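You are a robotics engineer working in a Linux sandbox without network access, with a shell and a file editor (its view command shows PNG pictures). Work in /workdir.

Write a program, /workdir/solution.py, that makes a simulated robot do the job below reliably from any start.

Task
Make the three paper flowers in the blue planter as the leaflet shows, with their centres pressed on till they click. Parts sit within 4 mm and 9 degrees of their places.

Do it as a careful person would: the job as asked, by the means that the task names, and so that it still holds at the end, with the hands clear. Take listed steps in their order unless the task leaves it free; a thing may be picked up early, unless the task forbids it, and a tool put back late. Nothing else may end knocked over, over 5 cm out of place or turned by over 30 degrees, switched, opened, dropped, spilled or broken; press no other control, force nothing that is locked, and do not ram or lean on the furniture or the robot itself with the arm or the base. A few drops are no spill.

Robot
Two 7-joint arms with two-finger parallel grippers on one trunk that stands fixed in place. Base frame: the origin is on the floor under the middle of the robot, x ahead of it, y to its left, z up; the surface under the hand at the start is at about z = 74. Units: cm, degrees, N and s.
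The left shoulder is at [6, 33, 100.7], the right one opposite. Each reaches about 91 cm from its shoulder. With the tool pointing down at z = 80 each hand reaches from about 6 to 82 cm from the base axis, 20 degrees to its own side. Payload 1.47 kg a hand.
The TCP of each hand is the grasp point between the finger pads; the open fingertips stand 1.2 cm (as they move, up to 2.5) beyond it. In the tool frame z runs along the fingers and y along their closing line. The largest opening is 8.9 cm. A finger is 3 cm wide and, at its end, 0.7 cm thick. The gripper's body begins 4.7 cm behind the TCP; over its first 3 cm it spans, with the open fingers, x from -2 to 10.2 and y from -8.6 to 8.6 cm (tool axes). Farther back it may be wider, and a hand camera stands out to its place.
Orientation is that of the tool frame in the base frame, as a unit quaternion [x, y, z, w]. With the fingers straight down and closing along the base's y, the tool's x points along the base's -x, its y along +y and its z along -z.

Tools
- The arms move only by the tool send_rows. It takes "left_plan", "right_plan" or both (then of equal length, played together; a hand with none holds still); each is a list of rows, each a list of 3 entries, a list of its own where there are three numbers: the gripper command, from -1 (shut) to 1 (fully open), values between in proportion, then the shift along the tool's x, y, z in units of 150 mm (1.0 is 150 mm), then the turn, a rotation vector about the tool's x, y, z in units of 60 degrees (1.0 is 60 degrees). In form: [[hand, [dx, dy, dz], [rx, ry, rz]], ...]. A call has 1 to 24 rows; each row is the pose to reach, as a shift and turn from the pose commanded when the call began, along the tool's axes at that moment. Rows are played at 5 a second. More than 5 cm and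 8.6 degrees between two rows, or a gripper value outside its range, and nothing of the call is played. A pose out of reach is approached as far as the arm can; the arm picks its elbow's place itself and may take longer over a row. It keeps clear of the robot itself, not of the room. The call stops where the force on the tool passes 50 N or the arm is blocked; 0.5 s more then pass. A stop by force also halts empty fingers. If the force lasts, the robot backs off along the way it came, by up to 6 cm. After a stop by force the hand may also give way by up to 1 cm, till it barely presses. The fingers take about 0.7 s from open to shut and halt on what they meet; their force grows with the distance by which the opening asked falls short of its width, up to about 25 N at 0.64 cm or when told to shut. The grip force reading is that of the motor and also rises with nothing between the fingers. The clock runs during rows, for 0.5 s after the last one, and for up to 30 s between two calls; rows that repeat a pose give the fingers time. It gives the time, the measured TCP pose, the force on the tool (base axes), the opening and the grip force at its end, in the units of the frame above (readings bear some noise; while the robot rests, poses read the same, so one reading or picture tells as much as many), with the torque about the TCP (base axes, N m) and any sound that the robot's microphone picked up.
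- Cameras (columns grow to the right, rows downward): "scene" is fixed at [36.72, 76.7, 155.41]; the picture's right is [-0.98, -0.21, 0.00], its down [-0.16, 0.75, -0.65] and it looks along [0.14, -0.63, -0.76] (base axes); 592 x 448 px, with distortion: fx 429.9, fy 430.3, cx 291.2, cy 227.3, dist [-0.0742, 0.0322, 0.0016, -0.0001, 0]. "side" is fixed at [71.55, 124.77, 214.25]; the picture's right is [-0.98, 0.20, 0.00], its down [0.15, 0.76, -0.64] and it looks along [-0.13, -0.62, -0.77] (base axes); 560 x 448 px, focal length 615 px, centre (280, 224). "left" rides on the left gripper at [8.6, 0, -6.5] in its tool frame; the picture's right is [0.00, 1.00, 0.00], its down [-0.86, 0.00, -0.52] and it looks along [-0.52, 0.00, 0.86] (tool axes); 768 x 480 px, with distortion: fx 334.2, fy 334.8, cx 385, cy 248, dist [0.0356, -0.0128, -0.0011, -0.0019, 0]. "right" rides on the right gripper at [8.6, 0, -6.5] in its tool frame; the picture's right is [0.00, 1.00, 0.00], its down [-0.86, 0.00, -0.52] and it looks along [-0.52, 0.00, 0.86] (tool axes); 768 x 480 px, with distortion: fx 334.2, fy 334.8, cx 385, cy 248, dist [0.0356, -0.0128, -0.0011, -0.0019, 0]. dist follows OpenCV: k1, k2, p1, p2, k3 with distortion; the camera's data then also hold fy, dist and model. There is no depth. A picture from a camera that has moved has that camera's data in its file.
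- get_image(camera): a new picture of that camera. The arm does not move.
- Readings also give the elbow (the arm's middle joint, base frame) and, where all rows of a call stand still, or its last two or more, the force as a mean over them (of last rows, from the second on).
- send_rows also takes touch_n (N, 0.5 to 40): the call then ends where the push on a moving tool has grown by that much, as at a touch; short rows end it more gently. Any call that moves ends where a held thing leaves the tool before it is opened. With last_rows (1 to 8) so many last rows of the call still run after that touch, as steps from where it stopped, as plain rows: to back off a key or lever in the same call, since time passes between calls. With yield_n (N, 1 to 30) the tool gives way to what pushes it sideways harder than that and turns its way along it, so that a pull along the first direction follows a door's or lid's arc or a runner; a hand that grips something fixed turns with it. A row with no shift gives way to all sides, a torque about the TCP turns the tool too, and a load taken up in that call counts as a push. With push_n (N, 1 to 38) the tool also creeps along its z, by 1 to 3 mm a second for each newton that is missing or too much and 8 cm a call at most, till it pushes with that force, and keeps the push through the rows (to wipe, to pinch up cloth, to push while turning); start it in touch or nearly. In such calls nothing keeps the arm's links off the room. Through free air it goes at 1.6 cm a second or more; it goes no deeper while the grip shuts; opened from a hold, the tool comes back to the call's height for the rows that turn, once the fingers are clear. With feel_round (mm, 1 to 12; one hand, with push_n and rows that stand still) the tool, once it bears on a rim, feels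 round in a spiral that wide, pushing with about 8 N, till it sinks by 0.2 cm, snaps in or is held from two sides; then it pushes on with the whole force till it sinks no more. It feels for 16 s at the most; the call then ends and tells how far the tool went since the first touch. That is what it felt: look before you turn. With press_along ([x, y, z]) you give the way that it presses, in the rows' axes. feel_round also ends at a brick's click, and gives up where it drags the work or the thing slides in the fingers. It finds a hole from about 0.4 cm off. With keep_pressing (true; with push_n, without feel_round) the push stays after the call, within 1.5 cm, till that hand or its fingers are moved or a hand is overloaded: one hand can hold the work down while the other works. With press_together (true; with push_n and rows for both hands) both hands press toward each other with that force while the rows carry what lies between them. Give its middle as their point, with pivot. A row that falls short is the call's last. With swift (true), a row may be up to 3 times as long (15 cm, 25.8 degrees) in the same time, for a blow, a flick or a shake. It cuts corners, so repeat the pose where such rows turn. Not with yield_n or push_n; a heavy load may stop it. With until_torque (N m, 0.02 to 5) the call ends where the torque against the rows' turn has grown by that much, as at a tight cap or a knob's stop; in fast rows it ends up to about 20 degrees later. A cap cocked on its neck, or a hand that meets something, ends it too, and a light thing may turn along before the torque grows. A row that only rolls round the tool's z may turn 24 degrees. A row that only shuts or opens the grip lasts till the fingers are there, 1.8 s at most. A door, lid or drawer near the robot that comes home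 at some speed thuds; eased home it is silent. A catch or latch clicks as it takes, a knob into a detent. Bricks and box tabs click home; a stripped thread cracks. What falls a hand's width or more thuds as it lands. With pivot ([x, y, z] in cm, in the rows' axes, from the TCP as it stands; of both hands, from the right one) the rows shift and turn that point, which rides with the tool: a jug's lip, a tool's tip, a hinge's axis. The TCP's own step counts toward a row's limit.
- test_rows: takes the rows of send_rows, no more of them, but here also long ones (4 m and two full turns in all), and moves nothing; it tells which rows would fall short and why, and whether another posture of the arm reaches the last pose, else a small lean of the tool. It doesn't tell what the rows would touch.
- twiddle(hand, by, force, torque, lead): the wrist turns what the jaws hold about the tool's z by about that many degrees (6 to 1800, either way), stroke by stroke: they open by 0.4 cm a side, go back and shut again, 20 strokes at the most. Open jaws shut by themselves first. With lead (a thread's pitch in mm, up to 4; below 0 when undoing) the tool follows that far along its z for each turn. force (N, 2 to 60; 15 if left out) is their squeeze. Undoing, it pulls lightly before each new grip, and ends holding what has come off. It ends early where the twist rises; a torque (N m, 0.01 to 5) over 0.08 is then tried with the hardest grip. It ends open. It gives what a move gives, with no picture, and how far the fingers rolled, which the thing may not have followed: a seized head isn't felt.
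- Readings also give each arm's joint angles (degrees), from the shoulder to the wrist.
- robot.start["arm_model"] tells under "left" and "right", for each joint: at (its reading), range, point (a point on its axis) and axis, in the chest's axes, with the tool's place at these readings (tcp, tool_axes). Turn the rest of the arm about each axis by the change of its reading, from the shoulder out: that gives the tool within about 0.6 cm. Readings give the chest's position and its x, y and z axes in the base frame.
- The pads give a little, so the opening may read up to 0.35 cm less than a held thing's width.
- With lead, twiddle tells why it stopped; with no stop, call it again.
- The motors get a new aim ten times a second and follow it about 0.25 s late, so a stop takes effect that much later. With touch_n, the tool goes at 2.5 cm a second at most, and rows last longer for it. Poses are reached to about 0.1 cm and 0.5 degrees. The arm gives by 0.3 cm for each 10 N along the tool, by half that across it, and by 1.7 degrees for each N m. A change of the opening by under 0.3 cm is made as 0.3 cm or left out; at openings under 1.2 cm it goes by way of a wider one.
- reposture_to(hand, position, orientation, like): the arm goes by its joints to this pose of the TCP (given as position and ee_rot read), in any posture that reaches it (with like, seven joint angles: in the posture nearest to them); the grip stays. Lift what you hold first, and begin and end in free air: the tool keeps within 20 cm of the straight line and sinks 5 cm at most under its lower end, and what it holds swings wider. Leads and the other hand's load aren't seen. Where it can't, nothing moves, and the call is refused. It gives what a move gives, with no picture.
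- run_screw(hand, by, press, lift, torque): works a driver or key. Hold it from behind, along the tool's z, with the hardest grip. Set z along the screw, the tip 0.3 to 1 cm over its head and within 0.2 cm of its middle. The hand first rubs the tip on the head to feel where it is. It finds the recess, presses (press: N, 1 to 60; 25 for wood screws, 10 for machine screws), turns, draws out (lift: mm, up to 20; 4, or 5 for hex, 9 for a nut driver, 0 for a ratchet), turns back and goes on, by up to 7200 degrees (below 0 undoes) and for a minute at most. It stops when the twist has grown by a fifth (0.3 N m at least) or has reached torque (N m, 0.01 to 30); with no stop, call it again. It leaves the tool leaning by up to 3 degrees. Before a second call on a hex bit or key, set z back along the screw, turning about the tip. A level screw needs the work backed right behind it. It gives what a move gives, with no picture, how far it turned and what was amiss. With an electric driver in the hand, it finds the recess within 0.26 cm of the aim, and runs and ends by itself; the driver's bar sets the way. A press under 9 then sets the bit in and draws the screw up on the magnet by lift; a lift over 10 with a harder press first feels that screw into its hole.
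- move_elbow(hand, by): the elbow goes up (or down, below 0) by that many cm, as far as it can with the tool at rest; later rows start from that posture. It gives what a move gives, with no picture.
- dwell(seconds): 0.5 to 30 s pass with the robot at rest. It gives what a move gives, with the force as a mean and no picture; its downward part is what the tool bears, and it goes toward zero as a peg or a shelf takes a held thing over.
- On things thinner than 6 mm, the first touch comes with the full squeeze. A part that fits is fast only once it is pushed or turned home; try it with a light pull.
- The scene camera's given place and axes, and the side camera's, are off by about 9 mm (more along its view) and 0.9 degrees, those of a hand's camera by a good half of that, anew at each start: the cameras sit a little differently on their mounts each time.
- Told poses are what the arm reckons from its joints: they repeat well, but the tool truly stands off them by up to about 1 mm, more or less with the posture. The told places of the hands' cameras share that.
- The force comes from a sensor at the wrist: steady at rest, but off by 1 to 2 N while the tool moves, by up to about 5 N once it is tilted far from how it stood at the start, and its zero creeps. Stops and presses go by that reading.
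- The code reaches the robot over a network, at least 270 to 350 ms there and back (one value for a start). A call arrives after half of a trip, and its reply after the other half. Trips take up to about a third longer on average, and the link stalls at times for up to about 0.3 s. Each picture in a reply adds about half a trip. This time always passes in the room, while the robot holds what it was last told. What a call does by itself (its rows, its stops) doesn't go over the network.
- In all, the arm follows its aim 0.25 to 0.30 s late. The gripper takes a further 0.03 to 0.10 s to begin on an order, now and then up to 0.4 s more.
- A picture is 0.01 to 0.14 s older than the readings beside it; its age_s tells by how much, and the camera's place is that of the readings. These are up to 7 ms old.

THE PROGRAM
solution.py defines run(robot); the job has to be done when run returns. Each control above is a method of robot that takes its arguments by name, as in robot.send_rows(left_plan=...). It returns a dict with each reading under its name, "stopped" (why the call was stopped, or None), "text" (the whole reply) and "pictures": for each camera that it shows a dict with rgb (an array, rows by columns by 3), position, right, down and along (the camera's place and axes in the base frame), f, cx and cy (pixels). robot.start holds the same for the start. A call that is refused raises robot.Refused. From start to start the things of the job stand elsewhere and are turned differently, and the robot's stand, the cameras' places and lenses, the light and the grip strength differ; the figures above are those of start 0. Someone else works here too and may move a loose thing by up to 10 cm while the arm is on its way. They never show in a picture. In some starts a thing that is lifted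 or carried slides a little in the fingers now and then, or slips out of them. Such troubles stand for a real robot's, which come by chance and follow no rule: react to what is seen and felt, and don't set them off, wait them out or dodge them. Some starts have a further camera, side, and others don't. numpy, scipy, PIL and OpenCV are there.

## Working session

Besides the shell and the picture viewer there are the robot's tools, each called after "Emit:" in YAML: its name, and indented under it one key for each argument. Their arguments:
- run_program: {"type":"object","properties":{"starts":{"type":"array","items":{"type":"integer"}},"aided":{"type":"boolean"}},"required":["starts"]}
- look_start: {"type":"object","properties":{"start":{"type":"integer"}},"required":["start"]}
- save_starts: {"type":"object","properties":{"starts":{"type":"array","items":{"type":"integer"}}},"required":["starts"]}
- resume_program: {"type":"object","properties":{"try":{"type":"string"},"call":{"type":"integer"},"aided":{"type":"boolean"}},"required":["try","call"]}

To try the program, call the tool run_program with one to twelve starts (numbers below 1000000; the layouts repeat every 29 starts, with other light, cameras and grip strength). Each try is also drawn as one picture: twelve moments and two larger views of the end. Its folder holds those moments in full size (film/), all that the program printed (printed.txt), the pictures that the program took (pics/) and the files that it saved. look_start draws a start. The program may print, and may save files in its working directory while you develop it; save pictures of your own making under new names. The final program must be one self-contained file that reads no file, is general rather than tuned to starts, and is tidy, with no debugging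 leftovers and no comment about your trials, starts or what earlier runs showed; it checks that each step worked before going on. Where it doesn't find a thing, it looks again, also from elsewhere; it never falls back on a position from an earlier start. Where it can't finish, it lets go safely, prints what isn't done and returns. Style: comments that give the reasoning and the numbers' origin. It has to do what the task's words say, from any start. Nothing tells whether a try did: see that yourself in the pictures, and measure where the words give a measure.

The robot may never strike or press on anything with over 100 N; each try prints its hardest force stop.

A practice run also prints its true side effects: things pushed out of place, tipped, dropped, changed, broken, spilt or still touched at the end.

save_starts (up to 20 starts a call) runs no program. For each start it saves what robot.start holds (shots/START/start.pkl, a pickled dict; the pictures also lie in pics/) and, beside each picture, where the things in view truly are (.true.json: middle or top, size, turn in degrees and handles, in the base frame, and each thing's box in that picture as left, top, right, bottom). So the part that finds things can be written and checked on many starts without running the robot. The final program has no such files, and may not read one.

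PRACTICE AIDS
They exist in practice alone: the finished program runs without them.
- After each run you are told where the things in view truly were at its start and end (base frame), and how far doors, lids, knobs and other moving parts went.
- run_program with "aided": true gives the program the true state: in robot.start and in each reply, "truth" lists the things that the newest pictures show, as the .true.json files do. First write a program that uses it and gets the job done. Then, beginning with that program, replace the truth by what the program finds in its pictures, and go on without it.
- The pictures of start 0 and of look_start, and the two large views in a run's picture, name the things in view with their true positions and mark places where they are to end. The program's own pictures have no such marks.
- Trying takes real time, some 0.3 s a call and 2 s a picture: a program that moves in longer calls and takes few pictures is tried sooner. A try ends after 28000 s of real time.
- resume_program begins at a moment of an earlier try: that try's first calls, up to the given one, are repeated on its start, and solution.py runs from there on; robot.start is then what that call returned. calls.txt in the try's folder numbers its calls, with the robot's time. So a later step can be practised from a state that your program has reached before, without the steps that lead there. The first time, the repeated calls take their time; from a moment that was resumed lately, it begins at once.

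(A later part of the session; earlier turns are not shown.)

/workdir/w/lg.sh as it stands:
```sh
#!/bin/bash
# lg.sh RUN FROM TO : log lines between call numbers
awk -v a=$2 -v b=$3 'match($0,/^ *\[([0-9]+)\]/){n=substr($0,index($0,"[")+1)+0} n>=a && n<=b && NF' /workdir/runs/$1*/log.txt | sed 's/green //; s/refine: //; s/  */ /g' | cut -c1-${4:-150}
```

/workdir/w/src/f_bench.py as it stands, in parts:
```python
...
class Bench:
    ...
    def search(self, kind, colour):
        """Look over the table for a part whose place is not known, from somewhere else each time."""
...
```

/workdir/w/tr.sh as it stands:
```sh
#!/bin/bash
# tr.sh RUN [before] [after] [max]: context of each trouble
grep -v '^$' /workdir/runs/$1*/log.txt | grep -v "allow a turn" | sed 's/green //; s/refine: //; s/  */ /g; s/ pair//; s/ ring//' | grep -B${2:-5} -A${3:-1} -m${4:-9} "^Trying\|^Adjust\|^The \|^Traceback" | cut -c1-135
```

```bash
cd /workdir/w; cat > lf.py <<'E'
import glob,re
rows=[]
for f in sorted(glob.glob('/workdir/runs/0[5-6]*/log.txt')):
    L=open(f).read().split('\n')
    gap=None;n=0;w=None;prev=None
    for i,l in enumerate(L):
        m=re.search(r'check_hold: waist (\[.*\]) lean (\S+) roll (\S+) gap (\S+)',l)
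        if m: gap=float(m.group(4)); w=m.group(1); n=0; lean=m.group(2)
        if 'slide:' in l: n+=1
        if l.startswith('Adjust'): gap=None
        m=re.search(r'inspect: green leaf pair errors \[(.*)\]',l)
        if m and gap and n:
            e=[float(x) for x in m.group(1).split()]
            rows.append((gap,n,e[2],f.split('/')[3],re.sub(' +',' ',w),lean)); gap=None
import numpy as np
print(len(rows))
g=np.array([r[:3] for r in rows])
for lo,hi in((0,1.7),(1.7,1.8),(1.8,1.87),(1.87,3)):
    s=g[(g[:,0]>=lo)&(g[:,0]<hi)]; print(lo,hi,len(s),np.round(np.percentile(abs(s[:,2]),[50,90,100]),1) if len(s) else '')
for r in rows:
    if abs(r[2])>4: print(r)
E
python lf.py
```

```text
89
0 1.7 11 [1.2 1.9 2.2]
1.7 1.8 42 [ 1.   7.2 11. ]
1.8 1.87 12 [0.4 0.8 2.4]
1.87 3 24 [0.4 0.9 1.2]
(1.77, 1, 6.68, '060_start78', '[-1.26 0.06 2.41]', '-38.3')
(1.72, 2, -8.36, '060_start82', '[-1.02 0.01 2.13]', '-37.7')
(1.72, 1, -11.05, '060_start83', '[-1.01 0. 2.21]', '-38.6')
(1.73, 2, -9.11, '062_start87', '[-1.01 -0.07 2.15]', '-37.0')
(1.71, 2, -7.24, '062_start93', '[-1.01 -0.01 2.19]', '-40.7')
(1.73, 3, 8.49, '062_start95', '[-1.15 0.02 2.2 ]', '-38.2')
```

```bash
cd /workdir/w; ./tr.sh 062_start91 6 1 9
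```

```text
[509] check_hold: waist [-1.23 -0.04 2.42] lean -25.2 roll 0.0 gap 1.55
[511] 1v white small [55.04 -5.81 89.57] y32 t1 mf 0.00 | err [ 0.03 -0.01 0.02] yaw -1 tilt 0
[511] check_hold: waist [-1.25 -0.02 2.45] lean -25.1 roll -0.0 gap 1.55
[515] slide: gone 1.90/1.95 F [1.2 1. 0. ]
[521] 2v white small [55.09 -5.92 86.96] y42 t0 mf 0.01 | err [-0.01 -0.02 0.11] yaw -0 tilt 0
[521] inspect: white small errors [0.11 0.03 9.92] clock 1099.9 cpu 138
Adjusting white small [0.11 0.03 9.92]
[526] 2v white small [55.14 -5.96 86.94] y42 t0 mf 0.01 | err [ 0.04 -0.06 0.09] yaw -0 tilt 0
--
[586] 2v yellow centre [37.95 -0.04 74.06] y52 t0 mf 0.00 | err [ 0.05 -0.04 0.06] yaw 0 tilt 0
[586] make_out: True yellow centre [37.95 -0.04 74.06] y52 t0 mf 0.00 | err [ 0.05 -0.04 0.06] yaw 0 tilt 0
[586] choose: yellow centre [38. -0.] cost 2.0 right (255, -25) True
[588] 1v yellow centre [37.9 -0.05 74.06] y52 t0 mf 0.00 | err [-0.01 -0.05 0.06] yaw 0 tilt 0
[592] take: gap 2.08 above plan 0.09 F [1.7 1.3 0. ]
 [593] STOP send_rows stopped in row 4 (right hand): the held thing left the tool; the commanded pose is now the measured one
Trying again: the right arm was stopped: stopped in row 4 (right hand): the held thing left the tool; the commanded pose is now the mea
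The yellow centre slipped from the fingers.
[599] 2v FAILED yellow centre [54.55 11.7 88.2 ] y-88 t0 mf 1.00 | err [-12.45 -2.3 14.2 ] yaw 0 tilt 0
--
[679] choose: yellow centre [ 61. -10.] cost 41.6 right (135, 32) False
[688] 2v yellow centre [61.32 -9.93 75.72] y4 t180 mf 0.01 | err [ 0.03 -0.03 0.12] yaw 0 tilt 180
[688] 2v yellow centre [61.32 -9.93 75.73] y5 t180 mf 0.01 | err [ 0.03 -0.03 0.13] yaw 0 tilt 180
[688] make_out: True yellow centre [61.32 -9.93 75.73] y5 t180 mf 0.01 | err [ 0.03 -0.03 0.13] yaw 0 tilt 180
[688] choose: yellow centre [ 61. -10.] cost 41.6 right (135, 32) False
[692] 1v yellow centre [ 61.52 -10.13 75.72] y5 t180 mf 0.00 | err [ 0.22 -0.23 0.12] yaw 0 tilt 180
Trying again: the fingers did not get hold of the yellow centre.
[699] choose: yellow centre [67. 14.] cost 2.2 left (105, -25) True
--
[757] 1v yellow centre [60.62 -9.5 78.57] y9 t179 mf 0.06 | err [-0.17 0.09 -0.03] yaw 0 tilt 167
[757] check_hold: waist [-0.21 0.09 2.88] lean -147.5 roll -0.0 gap 2.01
[769] 2v FAILED yellow centre [34.34 0.42 74.8 ] y61 t89 mf 0.89 | err [-1.87 1.02 0.01] yaw 0 tilt 157
[769] make_out: False yellow centre [34.34 0.42 74.8 ] y61 t89 mf 0.89 | err [-1.87 1.02 0.01] yaw 0 tilt 157
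[769] 2v yellow centre [37.05 -0.97 75.61] y6 t180 mf 0.08 | err [0.15 0.03 0.01] yaw 0 tilt 157
[769] make_out: True yellow centre [37.05 -0.97 75.61] y6 t180 mf 0.08 | err [0.15 0.03 0.01] yaw 0 tilt 157
Trying again: the yellow centre is no longer where it was.
[769] choose: yellow centre [37. -1.] cost 41.6 right (240, 32) False
[775] 2v yellow centre [37.12 -1.04 75.62] y10 t180 mf 0.04 | err [ 0.21 -0.04 0.02] yaw 0 tilt 157
[775] 2v yellow centre [37.11 -1.04 75.64] y11 t180 mf 0.04 | err [ 0.21 -0.03 0.04] yaw 0 tilt 157
[775] make_out: True yellow centre [37.11 -1.04 75.64] y11 t180 mf 0.04 | err [ 0.21 -0.03 0.04] yaw 0 tilt 157
[775] choose: yellow centre [37. -1.] cost 41.5 right (240, 32) False
[778] 1v yellow centre [37.1 -0.97 75.65] y11 t179 mf 0.15 | err [0.19 0.04 0.05] yaw 0 tilt 157
Trying again: the fingers did not get hold of the yellow centre.
[784] choose: yellow centre [37. -1.] cost 41.6 right (300, 32) False
--
[844] find_way_in: entry [54.76 2.93 92.8 ] less hole [-0.06 0.02] axis [-0. 0. 1.]
[850] 2v yellow centre [35.25 -0.05 74.18] y54 t0 mf 0.00 | err [0.05 0.05 0.18] yaw 0 tilt 0
[850] 2v yellow centre [35.25 -0.05 74.17] y47 t0 mf 0.00 | err [0.05 0.05 0.17] yaw 0 tilt 0
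[850] make_out: True yellow centre [35.25 -0.05 74.17] y47 t0 mf 0.00 | err [0.05 0.05 0.17] yaw 0 tilt 0
[850] choose: yellow centre [35. -0.] cost 1.8 right (195, -25) True
[852] 1v yellow centre [35.33 -0.08 74.16] y47 t0 mf 0.00 | err [0.13 0.03 0.16] yaw 0 tilt 0
Trying again: the fingers did not get hold of the yellow centre.
[858] choose: yellow centre [35. -0.] cost 1.8 left (165, -25) True
--
[863] inspect: orange small errors [0.12 0.05 0.71] clock 1801.5 cpu 232
[863] find_way_in: entry [54.77 2.93 92.8 ] less hole [-0.05 0.03] axis [-0. 0. 1.]
[868] 2v FAILED yellow centre [35.33 -0.08 74.16] y47 t0 mf 0.91 | err [-5.97 -0.47 0.16] yaw 0 tilt 0
[868] make_out: False yellow centre [35.33 -0.08 74.16] y47 t0 mf 0.91 | err [-5.97 -0.47 0.16] yaw 0 tilt 0
[868] 2v yellow centre [41.31 0.37 74.03] y-0 t0 mf 0.00 | err [ 0.01 -0.03 0.03] yaw 0 tilt 0
[868] make_out: True yellow centre [41.31 0.37 74.03] y-0 t0 mf 0.00 | err [ 0.01 -0.03 0.03] yaw 0 tilt 0
Trying again: the yellow centre is no longer where it was.
[868] choose: yellow centre [41. 0.] cost 1.9 right (255, -25) True
```

```bash
cd /workdir/w; cat c.py; python c.py 062_start91 852 858; python c.py 062_start91 692 699; python c.py 062_start91 778 784
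```

```text
exec(open('/workdir/w/rp.py').read())
calls(sys.argv[1],int(sys.argv[2]),int(sys.argv[3]))
852 get_image 916_right.png
853 send_rows right 1 {} [35.36, -0.05, 80.57] J [39, 6, 8, 146, -64, 15, 92] F [1.2, 0.6, -0.8] gap 3.16  
854 send_rows right 5 {'touch_n': 3.0} [35.33, -0.18, 78.7] J [44, 9, 2, 144, -70, 14, 98] F [1.2, 0.9, -0.4] gap 3.16  
855 send_rows right 13 {'touch_n': 2.0} [35.26, -0.11, 77.44] J [45, 12, 1, 143, -75, 13, 104] F [0.8, 0.5, -0.4] gap 3.16  
856 send_rows right 2 {} [35.24, -0.1, 77.44] J [45, 12, 1, 143, -75, 13, 104] F [1.0, 0.8, -0.4] gap 0.0  
857 send_rows right 2 {} [35.24, -0.1, 77.44] J [45, 12, 1, 143, -75, 13, 104] F [1.1, 0.7, -0.5] gap 3.19  
858 send_rows right 4 {} [35.39, -0.12, 81.1] J [43, 5, 4, 146, -60, 16, 89] F [0.9, 0.9, -0.8] gap 3.19  
692 get_image 752_right.png
693 send_rows right 1 {} [62.47, -11.22, 80.44] J [11, 52, 1, 69, 25, 79, 48] F [1.3, 1.8, -0.7] gap 3.19  
694 send_rows right 5 {'touch_n': 3.0} [62.44, -11.14, 78.67] J [10, 54, 2, 68, 26, 79, 47] F [1.5, 1.5, -0.5] gap 3.19  
695 send_rows right 14 {'touch_n': 2.0} [62.48, -11.14, 77.32] J [10, 55, 2, 68, 26, 77, 46] F [1.4, 1.4, -0.4] gap 3.19  
696 send_rows right 2 {} [62.73, -11.25, 77.74] J [10, 54, 2, 68, 26, 77, 46] F [3.7, 1.0, 4.2] gap 0.0  
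697 send_rows right 2 {} [62.73, -11.27, 77.75] J [10, 54, 2, 68, 26, 77, 46] F [1.1, 1.7, -0.1] gap 3.19  
698 send_rows right 4 {} [62.19, -11.07, 80.54] J [10, 52, 2, 68, 25, 80, 48] F [1.1, 1.4, -0.7] gap 3.19  
699 send_rows right 1 {} [62.41, -11.19, 80.98] J [10, 52, 2, 68, 25, 80, 47] F [1.4, 1.9, -0.5] gap 3.19  
778 get_image 840_right.png
779 send_rows right 1 {} [37.71, 0.22, 80.43] J [49, 35, 1, 95, -6, 81, -8] F [1.4, 0.8, -0.2] gap 3.19  
780 send_rows right 5 {'touch_n': 3.0} [37.71, 0.2, 78.45] J [48, 37, 1, 96, -6, 79, -8] F [0.7, 1.2, -0.3] gap 3.19  
781 send_rows right 13 {'touch_n': 2.0} [37.7, 0.15, 77.28] J [48, 38, 1, 96, -6, 78, -7] F [1.3, 1.1, -0.5] gap 3.19  
782 send_rows right 2 {} [37.74, 0.33, 77.48] J [48, 38, 1, 95, -6, 78, -8] F [1.4, 3.6, 3.5] gap 0.0  
783 send_rows right 2 {} [37.73, 0.33, 77.5] J [48, 38, 1, 95, -6, 78, -8] F [1.3, 1.1, -0.7] gap 3.19  
784 send_rows right 4 {} [37.7, 0.08, 80.65] J [48, 35, 1, 96, -6, 81, -8] F [1.3, 0.6, -0.7] gap 3.19  
```

Emit:
run_program:
  starts: [96,97,98,99,100,101,102,103,104,105]
  aided: true

```text
start 96: the program ran to its end; ended at 1352 s after 688 calls; force stops 0; side effects: none; picture: runs/064_start96/film.png
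truly, at the start (base frame, cm): flower planter middle [49.9, 8.4, 76.3], turned -67.0 degrees; short stem middle [49.9, 28.5, 81.6], turned 90.0 degrees; leaf pair middle [42.2, -38.3, 74.7], turned -37.0 degrees; large petal ring middle [46.2, 36.5, 75.5], turned 54.0 degrees; small petal ring middle [60.5, -20.5, 75.4], turned 90.0 degrees; tall stem middle [71.1, 28.5, 83.6], turned 90.0 degrees; leaf pair middle [52.8, -37.8, 74.7], turned -87.0 degrees; large petal ring middle [70.5, 34.9, 75.5], turned 172.0 degrees; small petal ring middle [46.5, -21.1, 75.4], turned -108.0 degrees; short stem middle [60.5, 28.5, 81.6], turned 90.0 degrees; leaf pair middle [66.1, -39.1, 74.7], turned 12.0 degrees; large petal ring middle [60.5, 39.5, 75.5], turned 90.0 degrees; small petal ring middle [73.4, -25.2, 75.4], turned 65.0 degrees; flower centre middle [61.3, -11.9, 75.6], turned -65.0 degrees; flower centre middle [63.0, -0.3, 74.8], turned 22.0 degrees; flower centre middle [70.8, -8.4, 75.6], turned 87.0 degrees
truly, at the end (base frame, cm): flower planter middle [49.9, 8.4, 76.3], turned -67.0 degrees; short stem middle [46.5, 16.5, 82.0], turned 81.0 degrees; leaf pair middle [46.5, 16.5, 81.2], turned -32.0 degrees; large petal ring middle [46.5, 16.5, 86.4], turned -21.0 degrees; small petal ring middle [46.4, 16.6, 87.5], turned 53.0 degrees; tall stem middle [49.8, 8.5, 84.0], turned 57.0 degrees; leaf pair middle [53.3, 0.4, 81.2], turned 150.0 degrees; large petal ring middle [49.8, 8.5, 90.4], turned -157.0 degrees; small petal ring middle [49.9, 8.5, 91.5], turned -67.0 degrees; short stem middle [53.3, 0.3, 82.0], turned 24.0 degrees; leaf pair middle [49.8, 8.4, 81.2], turned 148.0 degrees; large petal ring middle [53.4, 0.3, 86.4], turned 23.0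 degrees; small petal ring middle [53.4, 0.3, 87.5], turned 174.0 degrees; flower centre middle [46.5, 16.5, 88.9], turned 39.0 degrees; flower centre middle [53.3, 0.3, 88.9], turned 11.0 degrees; flower centre middle [49.8, 8.5, 92.9], turned 89.0 degrees
Done: the three flowers are made.
calls 687 cpu 117

start 97: the program ran to its end; ended at 1502 s after 720 calls; force stops 0; side effects: none; picture: runs/064_start97/film.png
truly, at the start (base frame, cm): flower planter middle [50.5, 6.8, 76.3], turned -99.0 degrees; short stem middle [49.9, 28.5, 81.6], turned 90.0 degrees; leaf pair middle [84.0, -28.7, 74.7], turned 12.0 degrees; large petal ring middle [37.1, 32.0, 74.7], turned -157.0 degrees; small petal ring middle [56.5, -19.4, 75.4], turned -11.0 degrees; tall stem middle [71.1, 28.5, 83.6], turned 90.0 degrees; leaf pair middle [59.1, -29.1, 75.5], turned 126.0 degrees; large petal ring middle [71.1, 39.5, 75.5], turned 90.0 degrees; small petal ring middle [39.2, -18.7, 74.6], turned -40.0 degrees; short stem middle [60.5, 28.5, 81.6], turned 90.0 degrees; leaf pair middle [49.0, -37.4, 74.7], turned -155.0 degrees; large petal ring middle [60.5, 39.5, 75.5], turned 90.0 degrees; small petal ring middle [70.2, -14.5, 75.4], turned 30.0 degrees; flower centre middle [58.8, -0.1, 74.8], turned 125.0 degrees; flower centre middle [58.5, -8.5, 75.6], turned 133.0 degrees; flower centre middle [72.1, 6.0, 74.8], turned -172.0 degrees
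truly, at the end (base frame, cm): flower planter middle [42.5, 11.1, 76.3], turned -96.0 degrees; short stem middle [41.6, 2.3, 82.0], turned 114.0 degrees; leaf pair middle [42.5, 11.1, 81.2], turned 119.0 degrees; large petal ring middle [41.6, 2.3, 86.4], turned 174.0 degrees; small petal ring middle [41.6, 2.3, 87.5], turned 84.0 degrees; tall stem middle [42.5, 11.1, 84.0], turned 75.0 degrees; leaf pair middle [43.4, 19.9, 81.2], turned -61.0 degrees; large petal ring middle [42.5, 11.1, 90.5], turned 44.0 degrees; small petal ring middle [43.6, 11.1, 92.3], turned -90.0 degrees; short stem middle [43.4, 19.9, 82.0], turned 55.0 degrees; leaf pair middle [41.6, 2.3, 81.2], turned -62.0 degrees; large petal ring middle [43.4, 19.9, 86.4], turned -95.0 degrees; small petal ring middle [43.4, 19.9, 87.5], turned 144.0 degrees; flower centre middle [58.8, -0.1, 74.8], turned 125.0 degrees; flower centre middle [58.5, -8.5, 75.6], turned 134.0 degrees; flower centre middle [72.1, 6.0, 74.8], turned -172.0 degrees
d of the orange small ring.
Trying again: the fingers did not get hold of the orange small ring.
Trying again: the fingers did not get hold of the orange small ring.
Trying again: the fingers did not get hold of the orange small ring.
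Trying again: the fingers did not get hold of the orange small ring.
Trying again: the fingers did not get hold of the orange small ring.
cut short
calls 717 cpu 252

start 98: the program ran to its end; ended at 1475 s after 725 calls; force stops 0; side effects: none; picture: runs/064_start98/film.png
truly, at the start (base frame, cm): flower planter middle [60.5, -7.0, 76.3], turned -94.0 degrees; short stem middle [54.9, 13.5, 81.6], turned 90.0 degrees; leaf pair middle [63.1, -53.8, 74.7], turned -109.0 degrees; large petal ring middle [41.8, 18.7, 74.7], turned 50.0 degrees; small petal ring middle [65.5, -32.2, 75.4], turned -53.0 degrees; tall stem middle [76.1, 13.5, 83.6], turned 90.0 degrees; leaf pair middle [53.4, -47.9, 75.1], turned 36.0 degrees; large petal ring middle [76.0, 21.2, 75.5], turned 163.0 degrees; small petal ring middle [56.0, -32.9, 75.4], turned -172.0 degrees; short stem middle [65.5, 13.5, 81.6], turned 90.0 degrees; leaf pair middle [77.6, -46.1, 75.5], turned 72.0 degrees; large petal ring middle [61.2, 23.8, 75.5], turned -161.0 degrees; small petal ring middle [77.8, -36.8, 75.4], turned -62.0 degrees; flower centre middle [60.4, -23.1, 75.6], turned -122.0 degrees; flower centre middle [52.2, -13.0, 74.8], turned -152.0 degrees; flower centre middle [77.3, -20.3, 74.8], turned -40.0 degrees
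truly, at the end (base frame, cm): flower planter middle [60.5, -7.0, 76.3], turned -94.0 degrees; short stem middle [59.9, -15.8, 82.0], turned 96.0 degrees; leaf pair middle [61.2, 1.7, 81.2], turned -59.0 degrees; large petal ring middle [59.9, -15.8, 86.4], turned -4.0 degrees; small petal ring middle [59.9, -15.8, 87.5], turned 26.0 degrees; tall stem middle [60.5, -7.0, 84.0], turned 75.0 degrees; leaf pair middle [59.9, -15.8, 81.2], turned -59.0 degrees; large petal ring middle [60.5, -7.0, 90.4], turned 131.0 degrees; small petal ring middle [60.5, -7.0, 91.5], turned 146.0 degrees; short stem middle [61.2, 1.8, 82.0], turned 74.0 degrees; leaf pair middle [60.5, -7.0, 81.2], turned 121.0 degrees; large petal ring middle [61.3, 1.8, 86.4], turned 130.0 degrees; small petal ring middle [61.2, 1.8, 87.5], turned 24.0 degrees; flower centre middle [61.2, 1.8, 88.9], turned 111.0 degrees; flower centre middle [59.9, -15.8, 88.9], turned -113.0 degrees; flower centre middle [60.5, -7.0, 92.9], turned -36.0 degrees
Done: the three flowers are made.
calls 724 cpu 135

start 99: the program ran to its end; ended at 1638 s after 828 calls; force stops 0; side effects: none; picture: runs/064_start99/film.png
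truly, at the start (base frame, cm): flower planter middle [58.5, -7.0, 76.3], turned -90.0 degrees; short stem middle [54.9, 13.5, 81.6], turned 90.0 degrees; leaf pair middle [69.2, -53.2, 74.7], turned 96.0 degrees; large petal ring middle [43.2, 23.2, 74.7], turned 38.0 degrees; small petal ring middle [62.0, -33.7, 75.4], turned -31.0 degrees; tall stem middle [76.1, 13.5, 83.6], turned 90.0 degrees; leaf pair middle [60.9, -51.2, 74.7], turned 140.0 degrees; large petal ring middle [76.1, 24.5, 75.5], turned 90.0 degrees; small petal ring middle [47.5, -34.5, 74.6], turned 98.0 degrees; short stem middle [65.5, 13.5, 81.6], turned 90.0 degrees; leaf pair middle [71.2, -42.2, 75.5], turned -89.0 degrees; large petal ring middle [65.5, 24.5, 75.5], turned 90.0 degrees; small petal ring middle [80.3, -32.8, 75.4], turned -91.0 degrees; flower centre middle [53.3, -14.9, 74.8], turned -1.0 degrees; flower centre middle [66.3, -15.6, 74.8], turned 20.0 degrees; flower centre middle [70.3, -3.3, 74.8], turned 37.0 degrees
truly, at the end (base frame, cm): flower planter middle [58.5, -7.0, 76.3], turned -90.0 degrees; short stem middle [58.5, -15.8, 82.0], turned 41.0 degrees; leaf pair middle [58.5, 1.8, 81.2], turned 124.0 degrees; large petal ring middle [58.5, -15.8, 86.4], turned 0.0 degrees; small petal ring middle [58.5, -15.8, 87.5], turned 30.0 degrees; tall stem middle [58.5, -7.0, 84.0], turned 81.0 degrees; leaf pair middle [58.5, -15.8, 81.2], turned -55.0 degrees; large petal ring middle [58.5, -7.0, 90.4], turned 45.0 degrees; small petal ring middle [58.6, -6.9, 91.5], turned 149.0 degrees; short stem middle [58.5, 1.8, 82.0], turned 62.0 degrees; leaf pair middle [58.5, -6.9, 81.2], turned -54.0 degrees; large petal ring middle [58.5, 1.9, 86.4], turned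 45.0 degrees; small petal ring middle [58.5, 1.8, 87.5], turned -149.0 degrees; flower centre middle [58.5, -15.8, 88.9], turned 22.0 degrees; flower centre middle [58.5, 1.8, 88.9], turned 126.0 degrees; flower centre middle [58.5, -6.9, 92.9], turned -40.0 degrees
Aside yellow centre [ 66.14 -15.69  74.82]
Trying again: the right arm was stopped: stopped in row 4 (right hand): the
The yellow centre slipped from the fingers.
Aside yellow centre [ 53.12 -14.94  74.9 ]
Done: the three flowers are made.
calls 828 cpu 138

start 100: the program ran to its end; ended at 1508 s after 745 calls; force stops 0; side effects: none; picture: runs/064_start100/film.png
truly, at the start (base frame, cm): flower planter middle [60.6, 3.6, 76.3], turned -75.0 degrees; short stem middle [54.9, 23.5, 81.6], turned 90.0 degrees; leaf pair middle [52.9, -36.4, 75.5], turned -89.0 degrees; large petal ring middle [52.9, 31.5, 75.5], turned 116.0 degrees; small petal ring middle [68.0, -24.8, 75.4], turned -51.0 degrees; tall stem middle [76.1, 23.5, 83.6], turned 90.0 degrees; leaf pair middle [91.7, -25.6, 74.7], turned -171.0 degrees; large petal ring middle [76.1, 34.5, 75.5], turned 90.0 degrees; small petal ring middle [49.7, -27.3, 75.1], turned -141.0 degrees; short stem middle [65.5, 23.5, 81.6], turned 90.0 degrees; leaf pair middle [73.7, -41.7, 74.7], turned -136.0 degrees; large petal ring middle [65.5, 34.5, 75.5], turned 90.0 degrees; small petal ring middle [75.5, -25.5, 75.4], turned 90.0 degrees; flower centre middle [58.2, -15.5, 75.6], turned -124.0 degrees; flower centre middle [65.0, -13.1, 75.6], turned 44.0 degrees; flower centre middle [73.7, -4.9, 74.8], turned -141.0 degrees
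truly, at the end (base frame, cm): flower planter middle [60.5, 3.6, 76.3], turned -75.0 degrees; short stem middle [58.3, 12.1, 82.0], turned 92.0 degrees; leaf pair middle [58.4, 12.1, 81.2], turned -40.0 degrees; large petal ring middle [58.3, 12.1, 86.4], turned 60.0 degrees; small petal ring middle [58.3, 12.1, 87.5], turned -135.0 degrees; tall stem middle [60.6, 3.6, 84.0], turned 75.0 degrees; leaf pair middle [60.5, 3.7, 81.2], turned 141.0 degrees; large petal ring middle [60.6, 3.6, 90.4], turned 60.0 degrees; small petal ring middle [60.6, 3.7, 91.5], turned 104.0 degrees; short stem middle [62.8, -4.9, 82.0], turned 78.0 degrees; leaf pair middle [62.8, -4.8, 81.2], turned -39.0 degrees; large petal ring middle [62.9, -4.8, 86.4], turned 104.0 degrees; small petal ring middle [62.9, -4.8, 87.5], turned 165.0 degrees; flower centre middle [58.3, 12.1, 88.9], turned 168.0 degrees; flower centre middle [62.8, -4.9, 88.9], turned 50.0 degrees; flower centre middle [60.6, 3.6, 92.9], turned 154.0 degrees
Trying again: the orange small ring is not seen in the fingers.
Done: the three flowers are made.
calls 744 cpu 123

start 101: the program ran to its end; ended at 1589 s after 777 calls; force stops 0; side effects: none; picture: runs/064_start101/film.png
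truly, at the start (base frame, cm): flower planter middle [58.5, 13.0, 76.3], turned -90.0 degrees; short stem middle [54.9, 33.5, 81.6], turned 90.0 degrees; leaf pair middle [84.1, -15.5, 74.7], turned 47.0 degrees; large petal ring middle [41.4, 35.0, 74.7], turned -7.0 degrees; small petal ring middle [65.5, -15.5, 75.4], turned 90.0 degrees; tall stem middle [76.1, 33.5, 83.6], turned 90.0 degrees; leaf pair middle [65.7, -32.8, 74.7], turned 106.0 degrees; large petal ring middle [76.1, 44.5, 75.5], turned 90.0 degrees; small petal ring middle [56.6, -19.3, 75.4], turned 4.0 degrees; short stem middle [65.5, 33.5, 81.6], turned 90.0 degrees; leaf pair middle [45.2, -21.6, 74.7], turned -95.0 degrees; large petal ring middle [65.5, 44.5, 75.5], turned 90.0 degrees; small petal ring middle [75.5, -15.5, 75.4], turned 90.0 degrees; flower centre middle [55.5, -7.0, 75.6], turned 90.0 degrees; flower centre middle [51.5, -4.6, 75.6], turned -133.0 degrees; flower centre middle [72.2, 12.1, 74.8], turned -39.0 degrees
truly, at the end (base frame, cm): flower planter middle [58.5, 13.0, 76.3], turned -90.0 degrees; short stem middle [58.5, 4.2, 82.0], turned 61.0 degrees; leaf pair middle [58.5, 13.0, 81.2], turned 126.0 degrees; large petal ring middle [58.4, 4.2, 86.4], turned -45.0 degrees; small petal ring middle [58.5, 4.2, 87.5], turned -150.0 degrees; tall stem middle [58.5, 13.0, 84.0], turned 98.0 degrees; leaf pair middle [58.4, 21.9, 81.2], turned 128.0 degrees; large petal ring middle [58.5, 13.0, 90.4], turned 90.0 degrees; small petal ring middle [58.6, 13.0, 91.5], turned 30.0 degrees; short stem middle [58.5, 21.8, 82.0], turned 20.0 degrees; leaf pair middle [58.5, 4.3, 81.2], turned -54.0 degrees; large petal ring middle [58.5, 21.8, 86.4], turned 47.0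 degrees; small petal ring middle [58.5, 21.9, 87.5], turned 149.0 degrees; flower centre middle [58.5, 21.8, 88.9], turned 2.0 degrees; flower centre middle [58.5, 4.2, 88.9], turned -7.0 degrees; flower centre middle [58.5, 13.0, 92.9], turned 52.0 degrees
Done: the three flowers are made.
calls 776 cpu 140

start 102: the program ran to its end; ended at 1439 s after 732 calls; force stops 0; side effects: none; picture: runs/064_start102/film.png
truly, at the start (base frame, cm): flower planter middle [57.2, -1.5, 76.3], turned -85.0 degrees; short stem middle [54.9, 18.5, 81.6], turned 90.0 degrees; leaf pair middle [49.5, -39.7, 74.8], turned -88.0 degrees; large petal ring middle [43.0, 20.7, 74.7], turned 46.0 degrees; small petal ring middle [65.5, -30.5, 75.4], turned 90.0 degrees; tall stem middle [76.1, 18.5, 83.6], turned 90.0 degrees; leaf pair middle [58.3, -38.4, 75.5], turned 76.0 degrees; large petal ring middle [76.1, 29.5, 75.5], turned 90.0 degrees; small petal ring middle [42.9, -30.0, 74.6], turned 179.0 degrees; short stem middle [65.5, 18.5, 81.6], turned 90.0 degrees; leaf pair middle [80.3, -39.6, 75.5], turned -162.0 degrees; large petal ring middle [65.5, 29.5, 75.5], turned 90.0 degrees; small petal ring middle [75.5, -28.0, 75.5], turned -83.0 degrees; flower centre middle [51.7, -22.1, 75.6], turned 126.0 degrees; flower centre middle [67.6, -4.8, 74.8], turned 71.0 degrees; flower centre middle [76.2, -4.6, 74.8], turned -159.0 degrees
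truly, at the end (base frame, cm): flower planter middle [57.2, -1.5, 76.3], turned -85.0 degrees; short stem middle [56.4, 7.2, 82.0], turned 67.0 degrees; leaf pair middle [56.4, 7.2, 81.2], turned -50.0 degrees; large petal ring middle [56.4, 7.3, 86.4], turned 6.0 degrees; small petal ring middle [56.4, 7.2, 87.5], turned 36.0 degrees; tall stem middle [57.2, -1.5, 84.0], turned 63.0 degrees; leaf pair middle [58.0, -10.2, 81.2], turned 132.0 degrees; large petal ring middle [57.2, -1.6, 90.4], turned 50.0 degrees; small petal ring middle [57.2, -1.6, 91.5], turned -86.0 degrees; short stem middle [58.0, -10.3, 82.0], turned 87.0 degrees; leaf pair middle [57.2, -1.5, 81.2], turned 131.0 degrees; large petal ring middle [58.0, -10.3, 86.4], turned 9.0 degrees; small petal ring middle [58.1, -10.3, 87.5], turned -83.0 degrees; flower centre middle [56.4, 7.2, 88.9], turned 66.0 degrees; flower centre middle [58.0, -10.3, 88.9], turned 96.0 degrees; flower centre middle [57.2, -1.5, 92.9], turned -133.0 degrees
Done: the three flowers are made.
calls 731 cpu 135

start 103: the program ran to its end; ended at 1516 s after 750 calls; force stops 0; side effects: none; picture: runs/064_start103/film.png
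truly, at the start (base frame, cm): flower planter middle [52.3, 2.8, 76.3], turned -89.0 degrees; short stem middle [49.4, 21.4, 81.6], turned 91.0 degrees; leaf pair middle [40.3, -36.7, 74.7], turned -138.0 degrees; large petal ring middle [49.1, 32.4, 75.5], turned 91.0 degrees; small petal ring middle [57.6, -20.7, 75.4], turned -158.0 degrees; tall stem middle [70.6, 21.8, 83.6], turned 91.0 degrees; leaf pair middle [57.7, -44.8, 74.7], turned -105.0 degrees; large petal ring middle [70.3, 32.8, 75.5], turned 91.0 degrees; small petal ring middle [38.8, -24.3, 74.6], turned -124.0 degrees; short stem middle [60.0, 21.6, 81.6], turned 91.0 degrees; leaf pair middle [81.8, -30.2, 74.7], turned -46.0 degrees; large petal ring middle [59.7, 32.6, 75.5], turned 91.0 degrees; small petal ring middle [70.5, -25.5, 75.4], turned 90.0 degrees; flower centre middle [54.3, -13.3, 75.6], turned -75.0 degrees; flower centre middle [59.6, -5.1, 74.8], turned 61.0 degrees; flower centre middle [72.5, 9.0, 74.8], turned -73.0 degrees
truly, at the end (base frame, cm): flower planter middle [52.3, 2.8, 76.3], turned -89.0 degrees; short stem middle [52.2, 11.7, 82.0], turned 104.0 degrees; leaf pair middle [52.2, 11.7, 81.2], turned 126.0 degrees; large petal ring middle [52.2, 11.6, 86.4], turned 89.0 degrees; small petal ring middle [52.3, 11.6, 87.5], turned 151.0 degrees; tall stem middle [52.3, 2.8, 84.0], turned 41.0 degrees; leaf pair middle [52.4, -6.0, 81.2], turned 126.0 degrees; large petal ring middle [52.3, 2.9, 90.4], turned 46.0 degrees; small petal ring middle [52.3, 2.8, 91.5], turned -90.0 degrees; short stem middle [52.4, -5.9, 82.0], turned 102.0 degrees; leaf pair middle [52.3, 2.9, 81.2], turned -54.0 degrees; large petal ring middle [52.4, -6.0, 86.4], turned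 1.0 degrees; small petal ring middle [52.4, -6.0, 87.5], turned 150.0 degrees; flower centre middle [52.2, 11.7, 88.9], turned 160.0 degrees; flower centre middle [52.4, -5.9, 88.9], turned 35.0 degrees; flower centre middle [52.3, 2.8, 92.9], turned -18.0 degrees
Done: the three flowers are made.
calls 747 cpu 138

start 104: the program ran to its end; ended at 1373 s after 695 calls; force stops 0; side effects: none; picture: runs/064_start104/film.png
truly, at the start (base frame, cm): flower planter middle [50.3, 3.1, 76.3], turned -94.0 degrees; short stem middle [49.9, 23.5, 81.6], turned 90.0 degrees; leaf pair middle [55.6, -32.0, 75.5], turned 176.0 degrees; large petal ring middle [37.3, 25.6, 74.7], turned 13.0 degrees; small petal ring middle [54.6, -22.7, 75.4], turned -103.0 degrees; tall stem middle [71.1, 23.5, 83.6], turned 90.0 degrees; leaf pair middle [67.1, -49.6, 74.7], turned -10.0 degrees; large petal ring middle [71.1, 34.5, 75.5], turned 90.0 degrees; small petal ring middle [39.9, -28.1, 74.6], turned 28.0 degrees; short stem middle [60.5, 23.5, 81.6], turned 90.0 degrees; leaf pair middle [78.7, -32.1, 74.7], turned -114.0 degrees; large petal ring middle [61.3, 30.7, 75.5], turned -174.0 degrees; small petal ring middle [67.9, -21.5, 75.4], turned -152.0 degrees; flower centre middle [61.7, 0.8, 74.8], turned -80.0 degrees; flower centre middle [61.9, -5.6, 74.8], turned -156.0 degrees; flower centre middle [66.8, 12.1, 74.8], turned -156.0 degrees
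truly, at the end (base frame, cm): flower planter middle [50.3, 3.1, 76.3], turned -94.0 degrees; short stem middle [49.6, -5.8, 82.0], turned 57.0 degrees; leaf pair middle [49.7, -5.8, 81.2], turned -58.0 degrees; large petal ring middle [49.6, -5.8, 86.4], turned -3.0 degrees; small petal ring middle [49.7, -5.8, 87.5], turned -155.0 degrees; tall stem middle [50.3, 3.1, 84.0], turned 60.0 degrees; leaf pair middle [50.9, 11.8, 81.2], turned 121.0 degrees; large petal ring middle [50.3, 3.0, 90.4], turned 41.0 degrees; small petal ring middle [50.3, 3.0, 91.5], turned 86.0 degrees; short stem middle [50.9, 11.8, 82.0], turned 77.0 degrees; leaf pair middle [50.3, 3.1, 81.2], turned -59.0 degrees; large petal ring middle [51.0, 11.9, 86.4], turned 175.0 degrees; small petal ring middle [51.0, 11.9, 87.5], turned -94.0 degrees; flower centre middle [49.6, -5.8, 88.9], turned -57.0 degrees; flower centre middle [50.9, 11.8, 88.9], turned -175.0 degrees; flower centre middle [50.3, 3.1, 92.9], turned -140.0 degrees
Done: the three flowers are made.
calls 694 cpu 114

start 105: the program ran to its end; ended at 1767 s after 873 calls; force stops 0; side effects: none; picture: runs/064_start105/film.png
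truly, at the start (base frame, cm): flower planter middle [58.1, -6.6, 76.3], turned -90.0 degrees; short stem middle [54.9, 13.5, 81.6], turned 90.0 degrees; leaf pair middle [46.5, -50.5, 74.7], turned -152.0 degrees; large petal ring middle [52.0, 25.4, 75.6], turned -66.0 degrees; small petal ring middle [69.8, -34.9, 75.4], turned 72.0 degrees; tall stem middle [76.1, 13.5, 83.6], turned 90.0 degrees; leaf pair middle [69.6, -44.3, 75.5], turned -28.0 degrees; large petal ring middle [76.1, 24.5, 75.5], turned 90.0 degrees; small petal ring middle [48.9, -31.9, 74.8], turned 17.0 degrees; short stem middle [65.5, 13.5, 81.6], turned 90.0 degrees; leaf pair middle [70.2, -54.8, 74.7], turned 20.0 degrees; large petal ring middle [65.5, 24.5, 75.5], turned 90.0 degrees; small petal ring middle [78.2, -33.2, 75.4], turned 151.0 degrees; flower centre middle [65.6, -9.7, 74.8], turned -27.0 degrees; flower centre middle [65.6, -15.5, 74.8], turned -153.0 degrees; flower centre middle [67.9, -2.8, 74.8], turned -151.0 degrees
truly, at the end (base frame, cm): flower planter middle [58.1, -6.6, 76.3], turned -90.0 degrees; short stem middle [58.1, -15.4, 82.0], turned 41.0 degrees; leaf pair middle [58.1, -15.4, 81.2], turned -56.0 degrees; large petal ring middle [58.1, -15.4, 86.4], turned -45.0 degrees; small petal ring middle [58.1, -15.4, 87.5], turned 92.0 degrees; tall stem middle [58.1, -6.6, 84.0], turned 78.0 degrees; leaf pair middle [58.2, 2.2, 81.2], turned -55.0 degrees; large petal ring middle [58.2, -6.6, 90.4], turned 45.0 degrees; small petal ring middle [58.2, -6.6, 91.5], turned -149.0 degrees; short stem middle [58.2, 2.2, 82.0], turned 98.0 degrees; leaf pair middle [58.1, -6.6, 81.2], turned 125.0 degrees; large petal ring middle [58.2, 2.2, 86.4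], turned 45.0 degrees; small petal ring middle [58.2, 2.2, 87.5], turned 90.0 degrees; flower centre middle [58.1, -15.4, 88.9], turned 51.0 degrees; flower centre middle [58.2, 2.2, 88.9], turned 127.0 degrees; flower centre middle [58.1, -6.6, 92.9], turned 144.0 degrees
Aside yellow centre [65.59 -9.64 74.78]
Aside yellow centre [ 65.51 -15.5   74.82]
Adjusting pink large ring [-0.03  0.11  6.64]
Trying again: the left arm was stopped: stopped (left hand): the held thing
The yellow centre slipped from the fingers.
Done: the three flowers are made.
calls 873 cpu 156
```

```bash
cd /workdir/w; python score.py 064; ./tr.sh 064_start97 7 1 4
```

```text
064_start100 DONE  leaf 0.18/1 large 0.16/1 small 0.16/1 flower 0.10 | calls 744 F 2 retry 1 slip 0 leant 0 adj 0 pecks 16 lay 2
064_start101 DONE  leaf 0.14/3 large 0.10/2 small 0.10/1 flower 0.00 | calls 776 F 3 retry 0 slip 0 leant 0 adj 0 pecks 26 lay 1
064_start102 DONE  leaf 0.07/2 large 0.10/4 small 0.14/2 flower 0.07 | calls 731 F 3 retry 0 slip 0 leant 0 adj 0 pecks 15 lay 2
064_start103 DONE  leaf 0.11/0 large 0.10/2 small 0.15/1 flower 0.11 | calls 747 F 4 retry 0 slip 0 leant 0 adj 0 pecks 17 lay 1
064_start104 DONE  leaf 0.12/1 large 0.15/1 small 0.12/1 flower 0.15 | calls 694 F 2 retry 0 slip 0 leant 0 adj 0 pecks 16 lay 0
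064_start105 DONE  leaf 0.10/1 large 0.10/0 small 0.10/2 flower 0.10 | calls 873 F 29 retry 1 slip 1 leant 0 adj 1 pecks 22 lay 3
064_start96 DONE  leaf 0.11/2 large 0.14/1 small 0.12/1 flower 0.14 | calls 687 F 2 retry 0 slip 0 leant 0 adj 0 pecks 19 lay 0
064_start97 fail  leaf 0.05/1 large 0.05/5 small 1.10/6 flower 30.04 | calls 717 F 4 retry 9 slip 1 leant 0 adj 0 pecks 16 lay 1
064_start98 DONE  leaf 0.12/0 large 0.19/1 small 0.09/2 flower 0.09 | calls 724 F 3 retry 0 slip 0 leant 0 adj 0 pecks 15 lay 1
064_start99 DONE  leaf 0.10/1 large 0.10/0 small 0.14/1 flower 0.10 | calls 828 F 4 retry 1 slip 1 leant 0 adj 0 pecks 15 lay 3
 yellow centre [58.53 -8.42 74.74] y7 t0 mf 0.01 | err [ 0.03 0.08 -0.06] yaw 0 tilt 0
 yellow centre [72.05 6.07 74.07] y-4 t0 mf 0.00 | err [-0.05 0.07 0.07] yaw 0 tilt 0
 yellow centre [58.78 0.01 74.02] y10 t0 mf 0.00 | err [-0.02 0.11 0.02] yaw 0 tilt 0
 room 5399 clock 104.9
[60] choose: short stem [50. 28.] cost 3.6 right (240, -30) True
[88] 7v blue planter [42.5 11.17 73.9 ] y84 t0 mf 0.03 | err [ 0. 0.07 -0.05] yaw 0 tilt 0
[88] 7v blue planter [42.5 11.18 73.89] y84 t0 mf 0.03 | err [-0. 0.07 -0.06] yaw 0 tilt 0
The planter has been moved.
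[88] follow_planter: True pale blue planter [42.5 11.18 74. ] y84 t0 mf 1.00 | err [-0. 0.08 0.05] yaw 0 tilt 0
Trying again: the planter is not where it was.
[88] choose: short stem [50. 28.] cost 3.6 right (225, -30) True
--
[240] choose: leaf [ 59. -29.] cost 3.5 left (120, -38) True
[245] 2v short stem [43.39 19.85 75.28] y-39 t0 mf 0.00 | err [-0.05 -0.05 0.08] yaw 0 tilt 0
[245] inspect: short stem errors [0.08 0.09 0. ] clock 487.9 cpu 53
[245] find_way_in: entry [43.31 19.85 88.8 ] less hole [-0.1 -0.08] axis [-0.01 0. 1. ]
[251] 2v leaf [ 59.1 -29.02 74.76] y127 t1 mf 0.01 | err [ 0.01 0.08 -0.04] yaw 1 tilt 0
[251] choose: leaf [ 59. -29.] cost 3.5 left (120, -38) True
[253] 1v leaf [ 59.09 -29.04 74.77] y127 t1 mf 0.00 | err [-0.01 0.06 -0.03] yaw 1 tilt 0
Trying again: the fingers did not get hold of the leaf.
[259] choose: leaf [ 59. -29.] cost 6.4 left (120, -38) True
--
[590] 1v orange small [42.51 11.28 95.29] y22 t0 mf 0.05 | err [ 0.01 -0.02 0.14] yaw 0 tilt 0
[590] 1v orange small [42.34 11.36 94.93] y23 t6 mf 0.05 | err [-0.1 0.03 -0.23] yaw 1 tilt 0
[590] check_hold: waist [-1.18 -0. 2.38] lean -25.0 roll 0.1 gap 1.56
[592] 1v orange small [42.51 11.15 93.56] y24 t0 mf 0.06 | err [-0.09 0.04 0.11] yaw 0 tilt 1
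[592] 1v orange small [42.28 11.26 93.15] y24 t9 mf 0.05 | err [-0.22 0.12 -0.31] yaw 0 tilt 1
[592] check_hold: waist [-1.21 -0.01 2.41] lean -25.2 roll -0.1 gap 1.56
 [594] STOP send_rows stopped in row 2 (left hand): the held thing left the tool; the commanded pose is now the measured one
The orange small slipped from the fingers.
Trying again: the hand is empty.
```

```bash
cd /workdir/w; ./lg.sh 064_start97 592 720 150 | head -70; ls ../runs/064_start97 ../runs/064_start97/film | head -40
```

```text
[592] 1v orange small ring [42.51 11.15 93.56] y24 t0 mf 0.06 | err [-0.09 0.04 0.11] yaw 0 tilt 1
[592] 1v orange small ring [42.28 11.26 93.15] y24 t9 mf 0.05 | err [-0.22 0.12 -0.31] yaw 0 tilt 1
[592] check_hold: waist [-1.21 -0.01 2.41] lean -25.2 roll -0.1 gap 1.56
 [594] STOP send_rows stopped in row 2 (left hand): the held thing left the tool; the commanded pose is now the measured one
The orange small ring slipped from the fingers.
Trying again: the hand is empty.
[598] 2v FAILED orange small ring [42.5 11.18 90.85] y84 t0 mf 1.00 | err [-0.9 0.08 -1. ] yaw -11 tilt 76
[598] 2v FAILED orange small ring [42.5 11.18 90.85] y99 t0 mf 1.00 | err [-0.9 0.08 -1. ] yaw 4 tilt 76
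[598] 2v FAILED orange small ring [42.5 11.18 90.85] y114 t0 mf 1.00 | err [-0.9 0.08 -1. ] yaw 19 tilt 76
[598] 2v FAILED orange small ring [42.5 11.18 90.85] y129 t0 mf 1.00 | err [-0.9 0.08 -1. ] yaw -26 tilt 76
[598] fell_home: False
[611] make_out: False orange small ring [44. 11.4 91.2] y45 t0 mf 1.00 | err [ 0.6 0.3 -0.65] yaw 10 tilt 76
[619] make_out: False orange small ring [47.9 53.4 74.4] y0 t0 mf 1.00 | err [ 4.5 33.5 -12.45] yaw -24 tilt 0
[619] 2v orange small ring [42.9 11.06 92.41] y71 t77 mf 0.08 | err [0.13 0.01 0.06] yaw -24 tilt 76
[619] make_out: True orange small ring [42.9 11.06 92.41] y71 t77 mf 0.08 | err [0.13 0.01 0.06] yaw -24 tilt 76
[619] choose: orange small ring [44. 11.] cost 13.5 left (185, 32) False
[619] choose: orange small ring [44. 11.] cost 13.5 left (185, 32) False
[624] 2v orange small ring [42.84 11.05 92.31] y73 t78 mf 0.05 | err [ 0.08 -0. -0.05] yaw -22 tilt 76
[624] choose: orange small ring [43. 11.] cost 13.4 left (185, 32) False
[624] choose: orange small ring [43. 11.] cost 13.4 left (185, 32) False
[624] choose: orange small ring [43. 11.] cost 13.4 left (185, 32) False
[627] 1v orange small ring [42.86 11.02 92.37] y72 t77 mf 0.02 | err [ 0.09 -0.03 0.02] yaw -23 tilt 76
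Trying again: the fingers did not get hold of the orange small ring.
[634] 2v pink large ring [41.6 2.38 85.7 ] y-6 t0 mf 0.01 | err [0. 0.08 0.05] yaw 0 tilt 0
[634] 2v white small ring [41.55 2.39 86.99] y144 t0 mf 0.02 | err [-0.05 0.09 0.14] yaw 0 tilt 0
[640] 2v leaf pair [41.67 2.36 80.53] y119 t1 mf 0.00 | err [0.07 0.04 0.03] yaw 1 tilt 0
[640] review: [[0.0, 0.1, 0.0], [0.1, 0.1, -0.4], [-0.0, 0.0, 0.1], [0.1, 0.0, 0.0]]
[645] 2v pink large ring [43.37 19.91 85.74] y175 t1 mf 0.01 | err [-0.02 0.01 0.09] yaw 0 tilt 0
[645] 2v white small ring [43.34 19.91 86.97] y144 t0 mf 0.04 | err [-0.07 0.01 0.12] yaw 0 tilt 0
[650] 2v leaf pair [43.39 19.96 80.55] y-61 t1 mf 0.00 | err [-0.01 0.05 0.05] yaw -0 tilt 0
[650] review: [[0.1, 0.1, 0.0], [0.1, 0.0, -0.5], [0.0, 0.0, 1.0], [0.1, 0.1, 0.1]]
[655] 2v purple large ring [42.48 11.16 89.81] y-49 t4 mf 0.02 | err [0.04 0.06 0.06] yaw -0 tilt 7
[661] 2v leaf pair [42.52 11.06 80.44] y119 t1 mf 0.00 | err [ 0.02 0.06 -0.06] yaw -0 tilt 0
[661] review: [[0.1, 0.3, 0.0], [-0.0, 0.1, -0.1], [0.1, 0.0, 1.7]]
[661] choose: orange small ring [43. 11.] cost 16.5 left (185, 32) False
[661] choose: orange small ring [43. 11.] cost 16.5 left (185, 32) False
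[666] 2v orange small ring [42.95 11.03 92.25] y71 t76 mf 0.05 | err [0.08 0.09 0.1 ] yaw -25 tilt 74
[666] choose: orange small ring [44. 11.] cost 16.5 left (185, 32) False
[666] choose: orange small ring [44. 11.] cost 16.5 left (185, 32) False
[666] choose: orange small ring [44. 11.] cost 16.5 left (185, 32) False
[669] 1v orange small ring [42.97 10.99 92.24] y71 t76 mf 0.02 | err [0.09 0.06 0.1 ] yaw -25 tilt 74
Trying again: the fingers did not get hold of the orange small ring.
[672] choose: orange small ring [44. 11.] cost 19.7 left (185, 32) False
[672] choose: orange small ring [44. 11.] cost 19.7 left (185, 32) False
[677] 2v orange small ring [43. 11.04 92.12] y65 t72 mf 0.05 | err [0.01 0. 0.02] yaw 30 tilt 71
[677] choose: orange small ring [44. 11.] cost 18.9 left (185, 15) False
[677] choose: orange small ring [44. 11.] cost 18.9 left (185, 15) False
[677] choose: orange small ring [44. 11.] cost 18.9 left (185, 15) False
[680] 1v orange small ring [42.98 11.02 92.14] y64 t72 mf 0.02 | err [-0.01 -0.01 0.05] yaw 29 tilt 71
Trying again: the fingers did not get hold of the orange small ring.
[683] choose: orange small ring [44. 11.] cost 22.1 left (185, 15) False
[683] choose: orange small ring [44. 11.] cost 22.1 left (185, 15) False
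[688] 2v orange small ring [42.99 11.03 92.14] y62 t71 mf 0.05 | err [0.01 0.05 0.04] yaw -30 tilt 70
[688] choose: orange small ring [44. 11.] cost 22.1 left (180, 15) False
[688] choose: orange small ring [44. 11.] cost 22.1 left (180, 15) False
[688] choose: orange small ring [44. 11.] cost 22.1 left (180, 15) False
[691] 1v orange small ring [43.01 11.04 92.13] y61 t71 mf 0.02 | err [0.02 0.07 0.05] yaw 29 tilt 70
Trying again: the fingers did not get hold of the orange small ring.
[694] choose: orange small ring [44. 11.] cost 25.1 left (180, 15) False
[694] choose: orange small ring [44. 11.] cost 25.1 left (180, 15) False
[699] 2v orange small ring [43.04 11.09 92.08] y59 t69 mf 0.05 | err [0.05 0. 0.01] yaw 28 tilt 67
[699] choose: orange small ring [44. 11.] cost 25.0 left (180, 15) False
[699] choose: orange small ring [44. 11.] cost 25.0 left (180, 15) False
[699] choose: orange small ring [44. 11.] cost 25.0 left (180, 15) False
[702] 1v orange small ring [43.07 11.08 92.09] y58 t68 mf 0.02 | err [0.07 0. 0.03] yaw 27 tilt 67
Trying again: the fingers did not get hold of the orange small ring.
[705] choose: orange small ring [44. 11.] cost 28.1 left (180, 15) False
[705] choose: orange small ring [44. 11.] cost 28.1 left (180, 15) False
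[710] 2v orange small ring [43.02 11.1 92.06] y57 t68 mf 0.04 | err [0.03 0.01 0. ] yaw 27 tilt 67
[710] choose: orange small ring [44. 11.] cost 27.8 left (180, 15) False
../runs/064_start97:
calls.txt
film
film.png
log.txt
pics
printed.txt
rec.pkl
solution.py

../runs/064_start97/film:
00_0s.png
01_46s.png
02_94s.png
03_149s.png
04_238s.png
05_333s.png
06_518s.png
07_722s.png
08_890s.png
09_1043s.png
10_1287s.png
11_1502s.png
```

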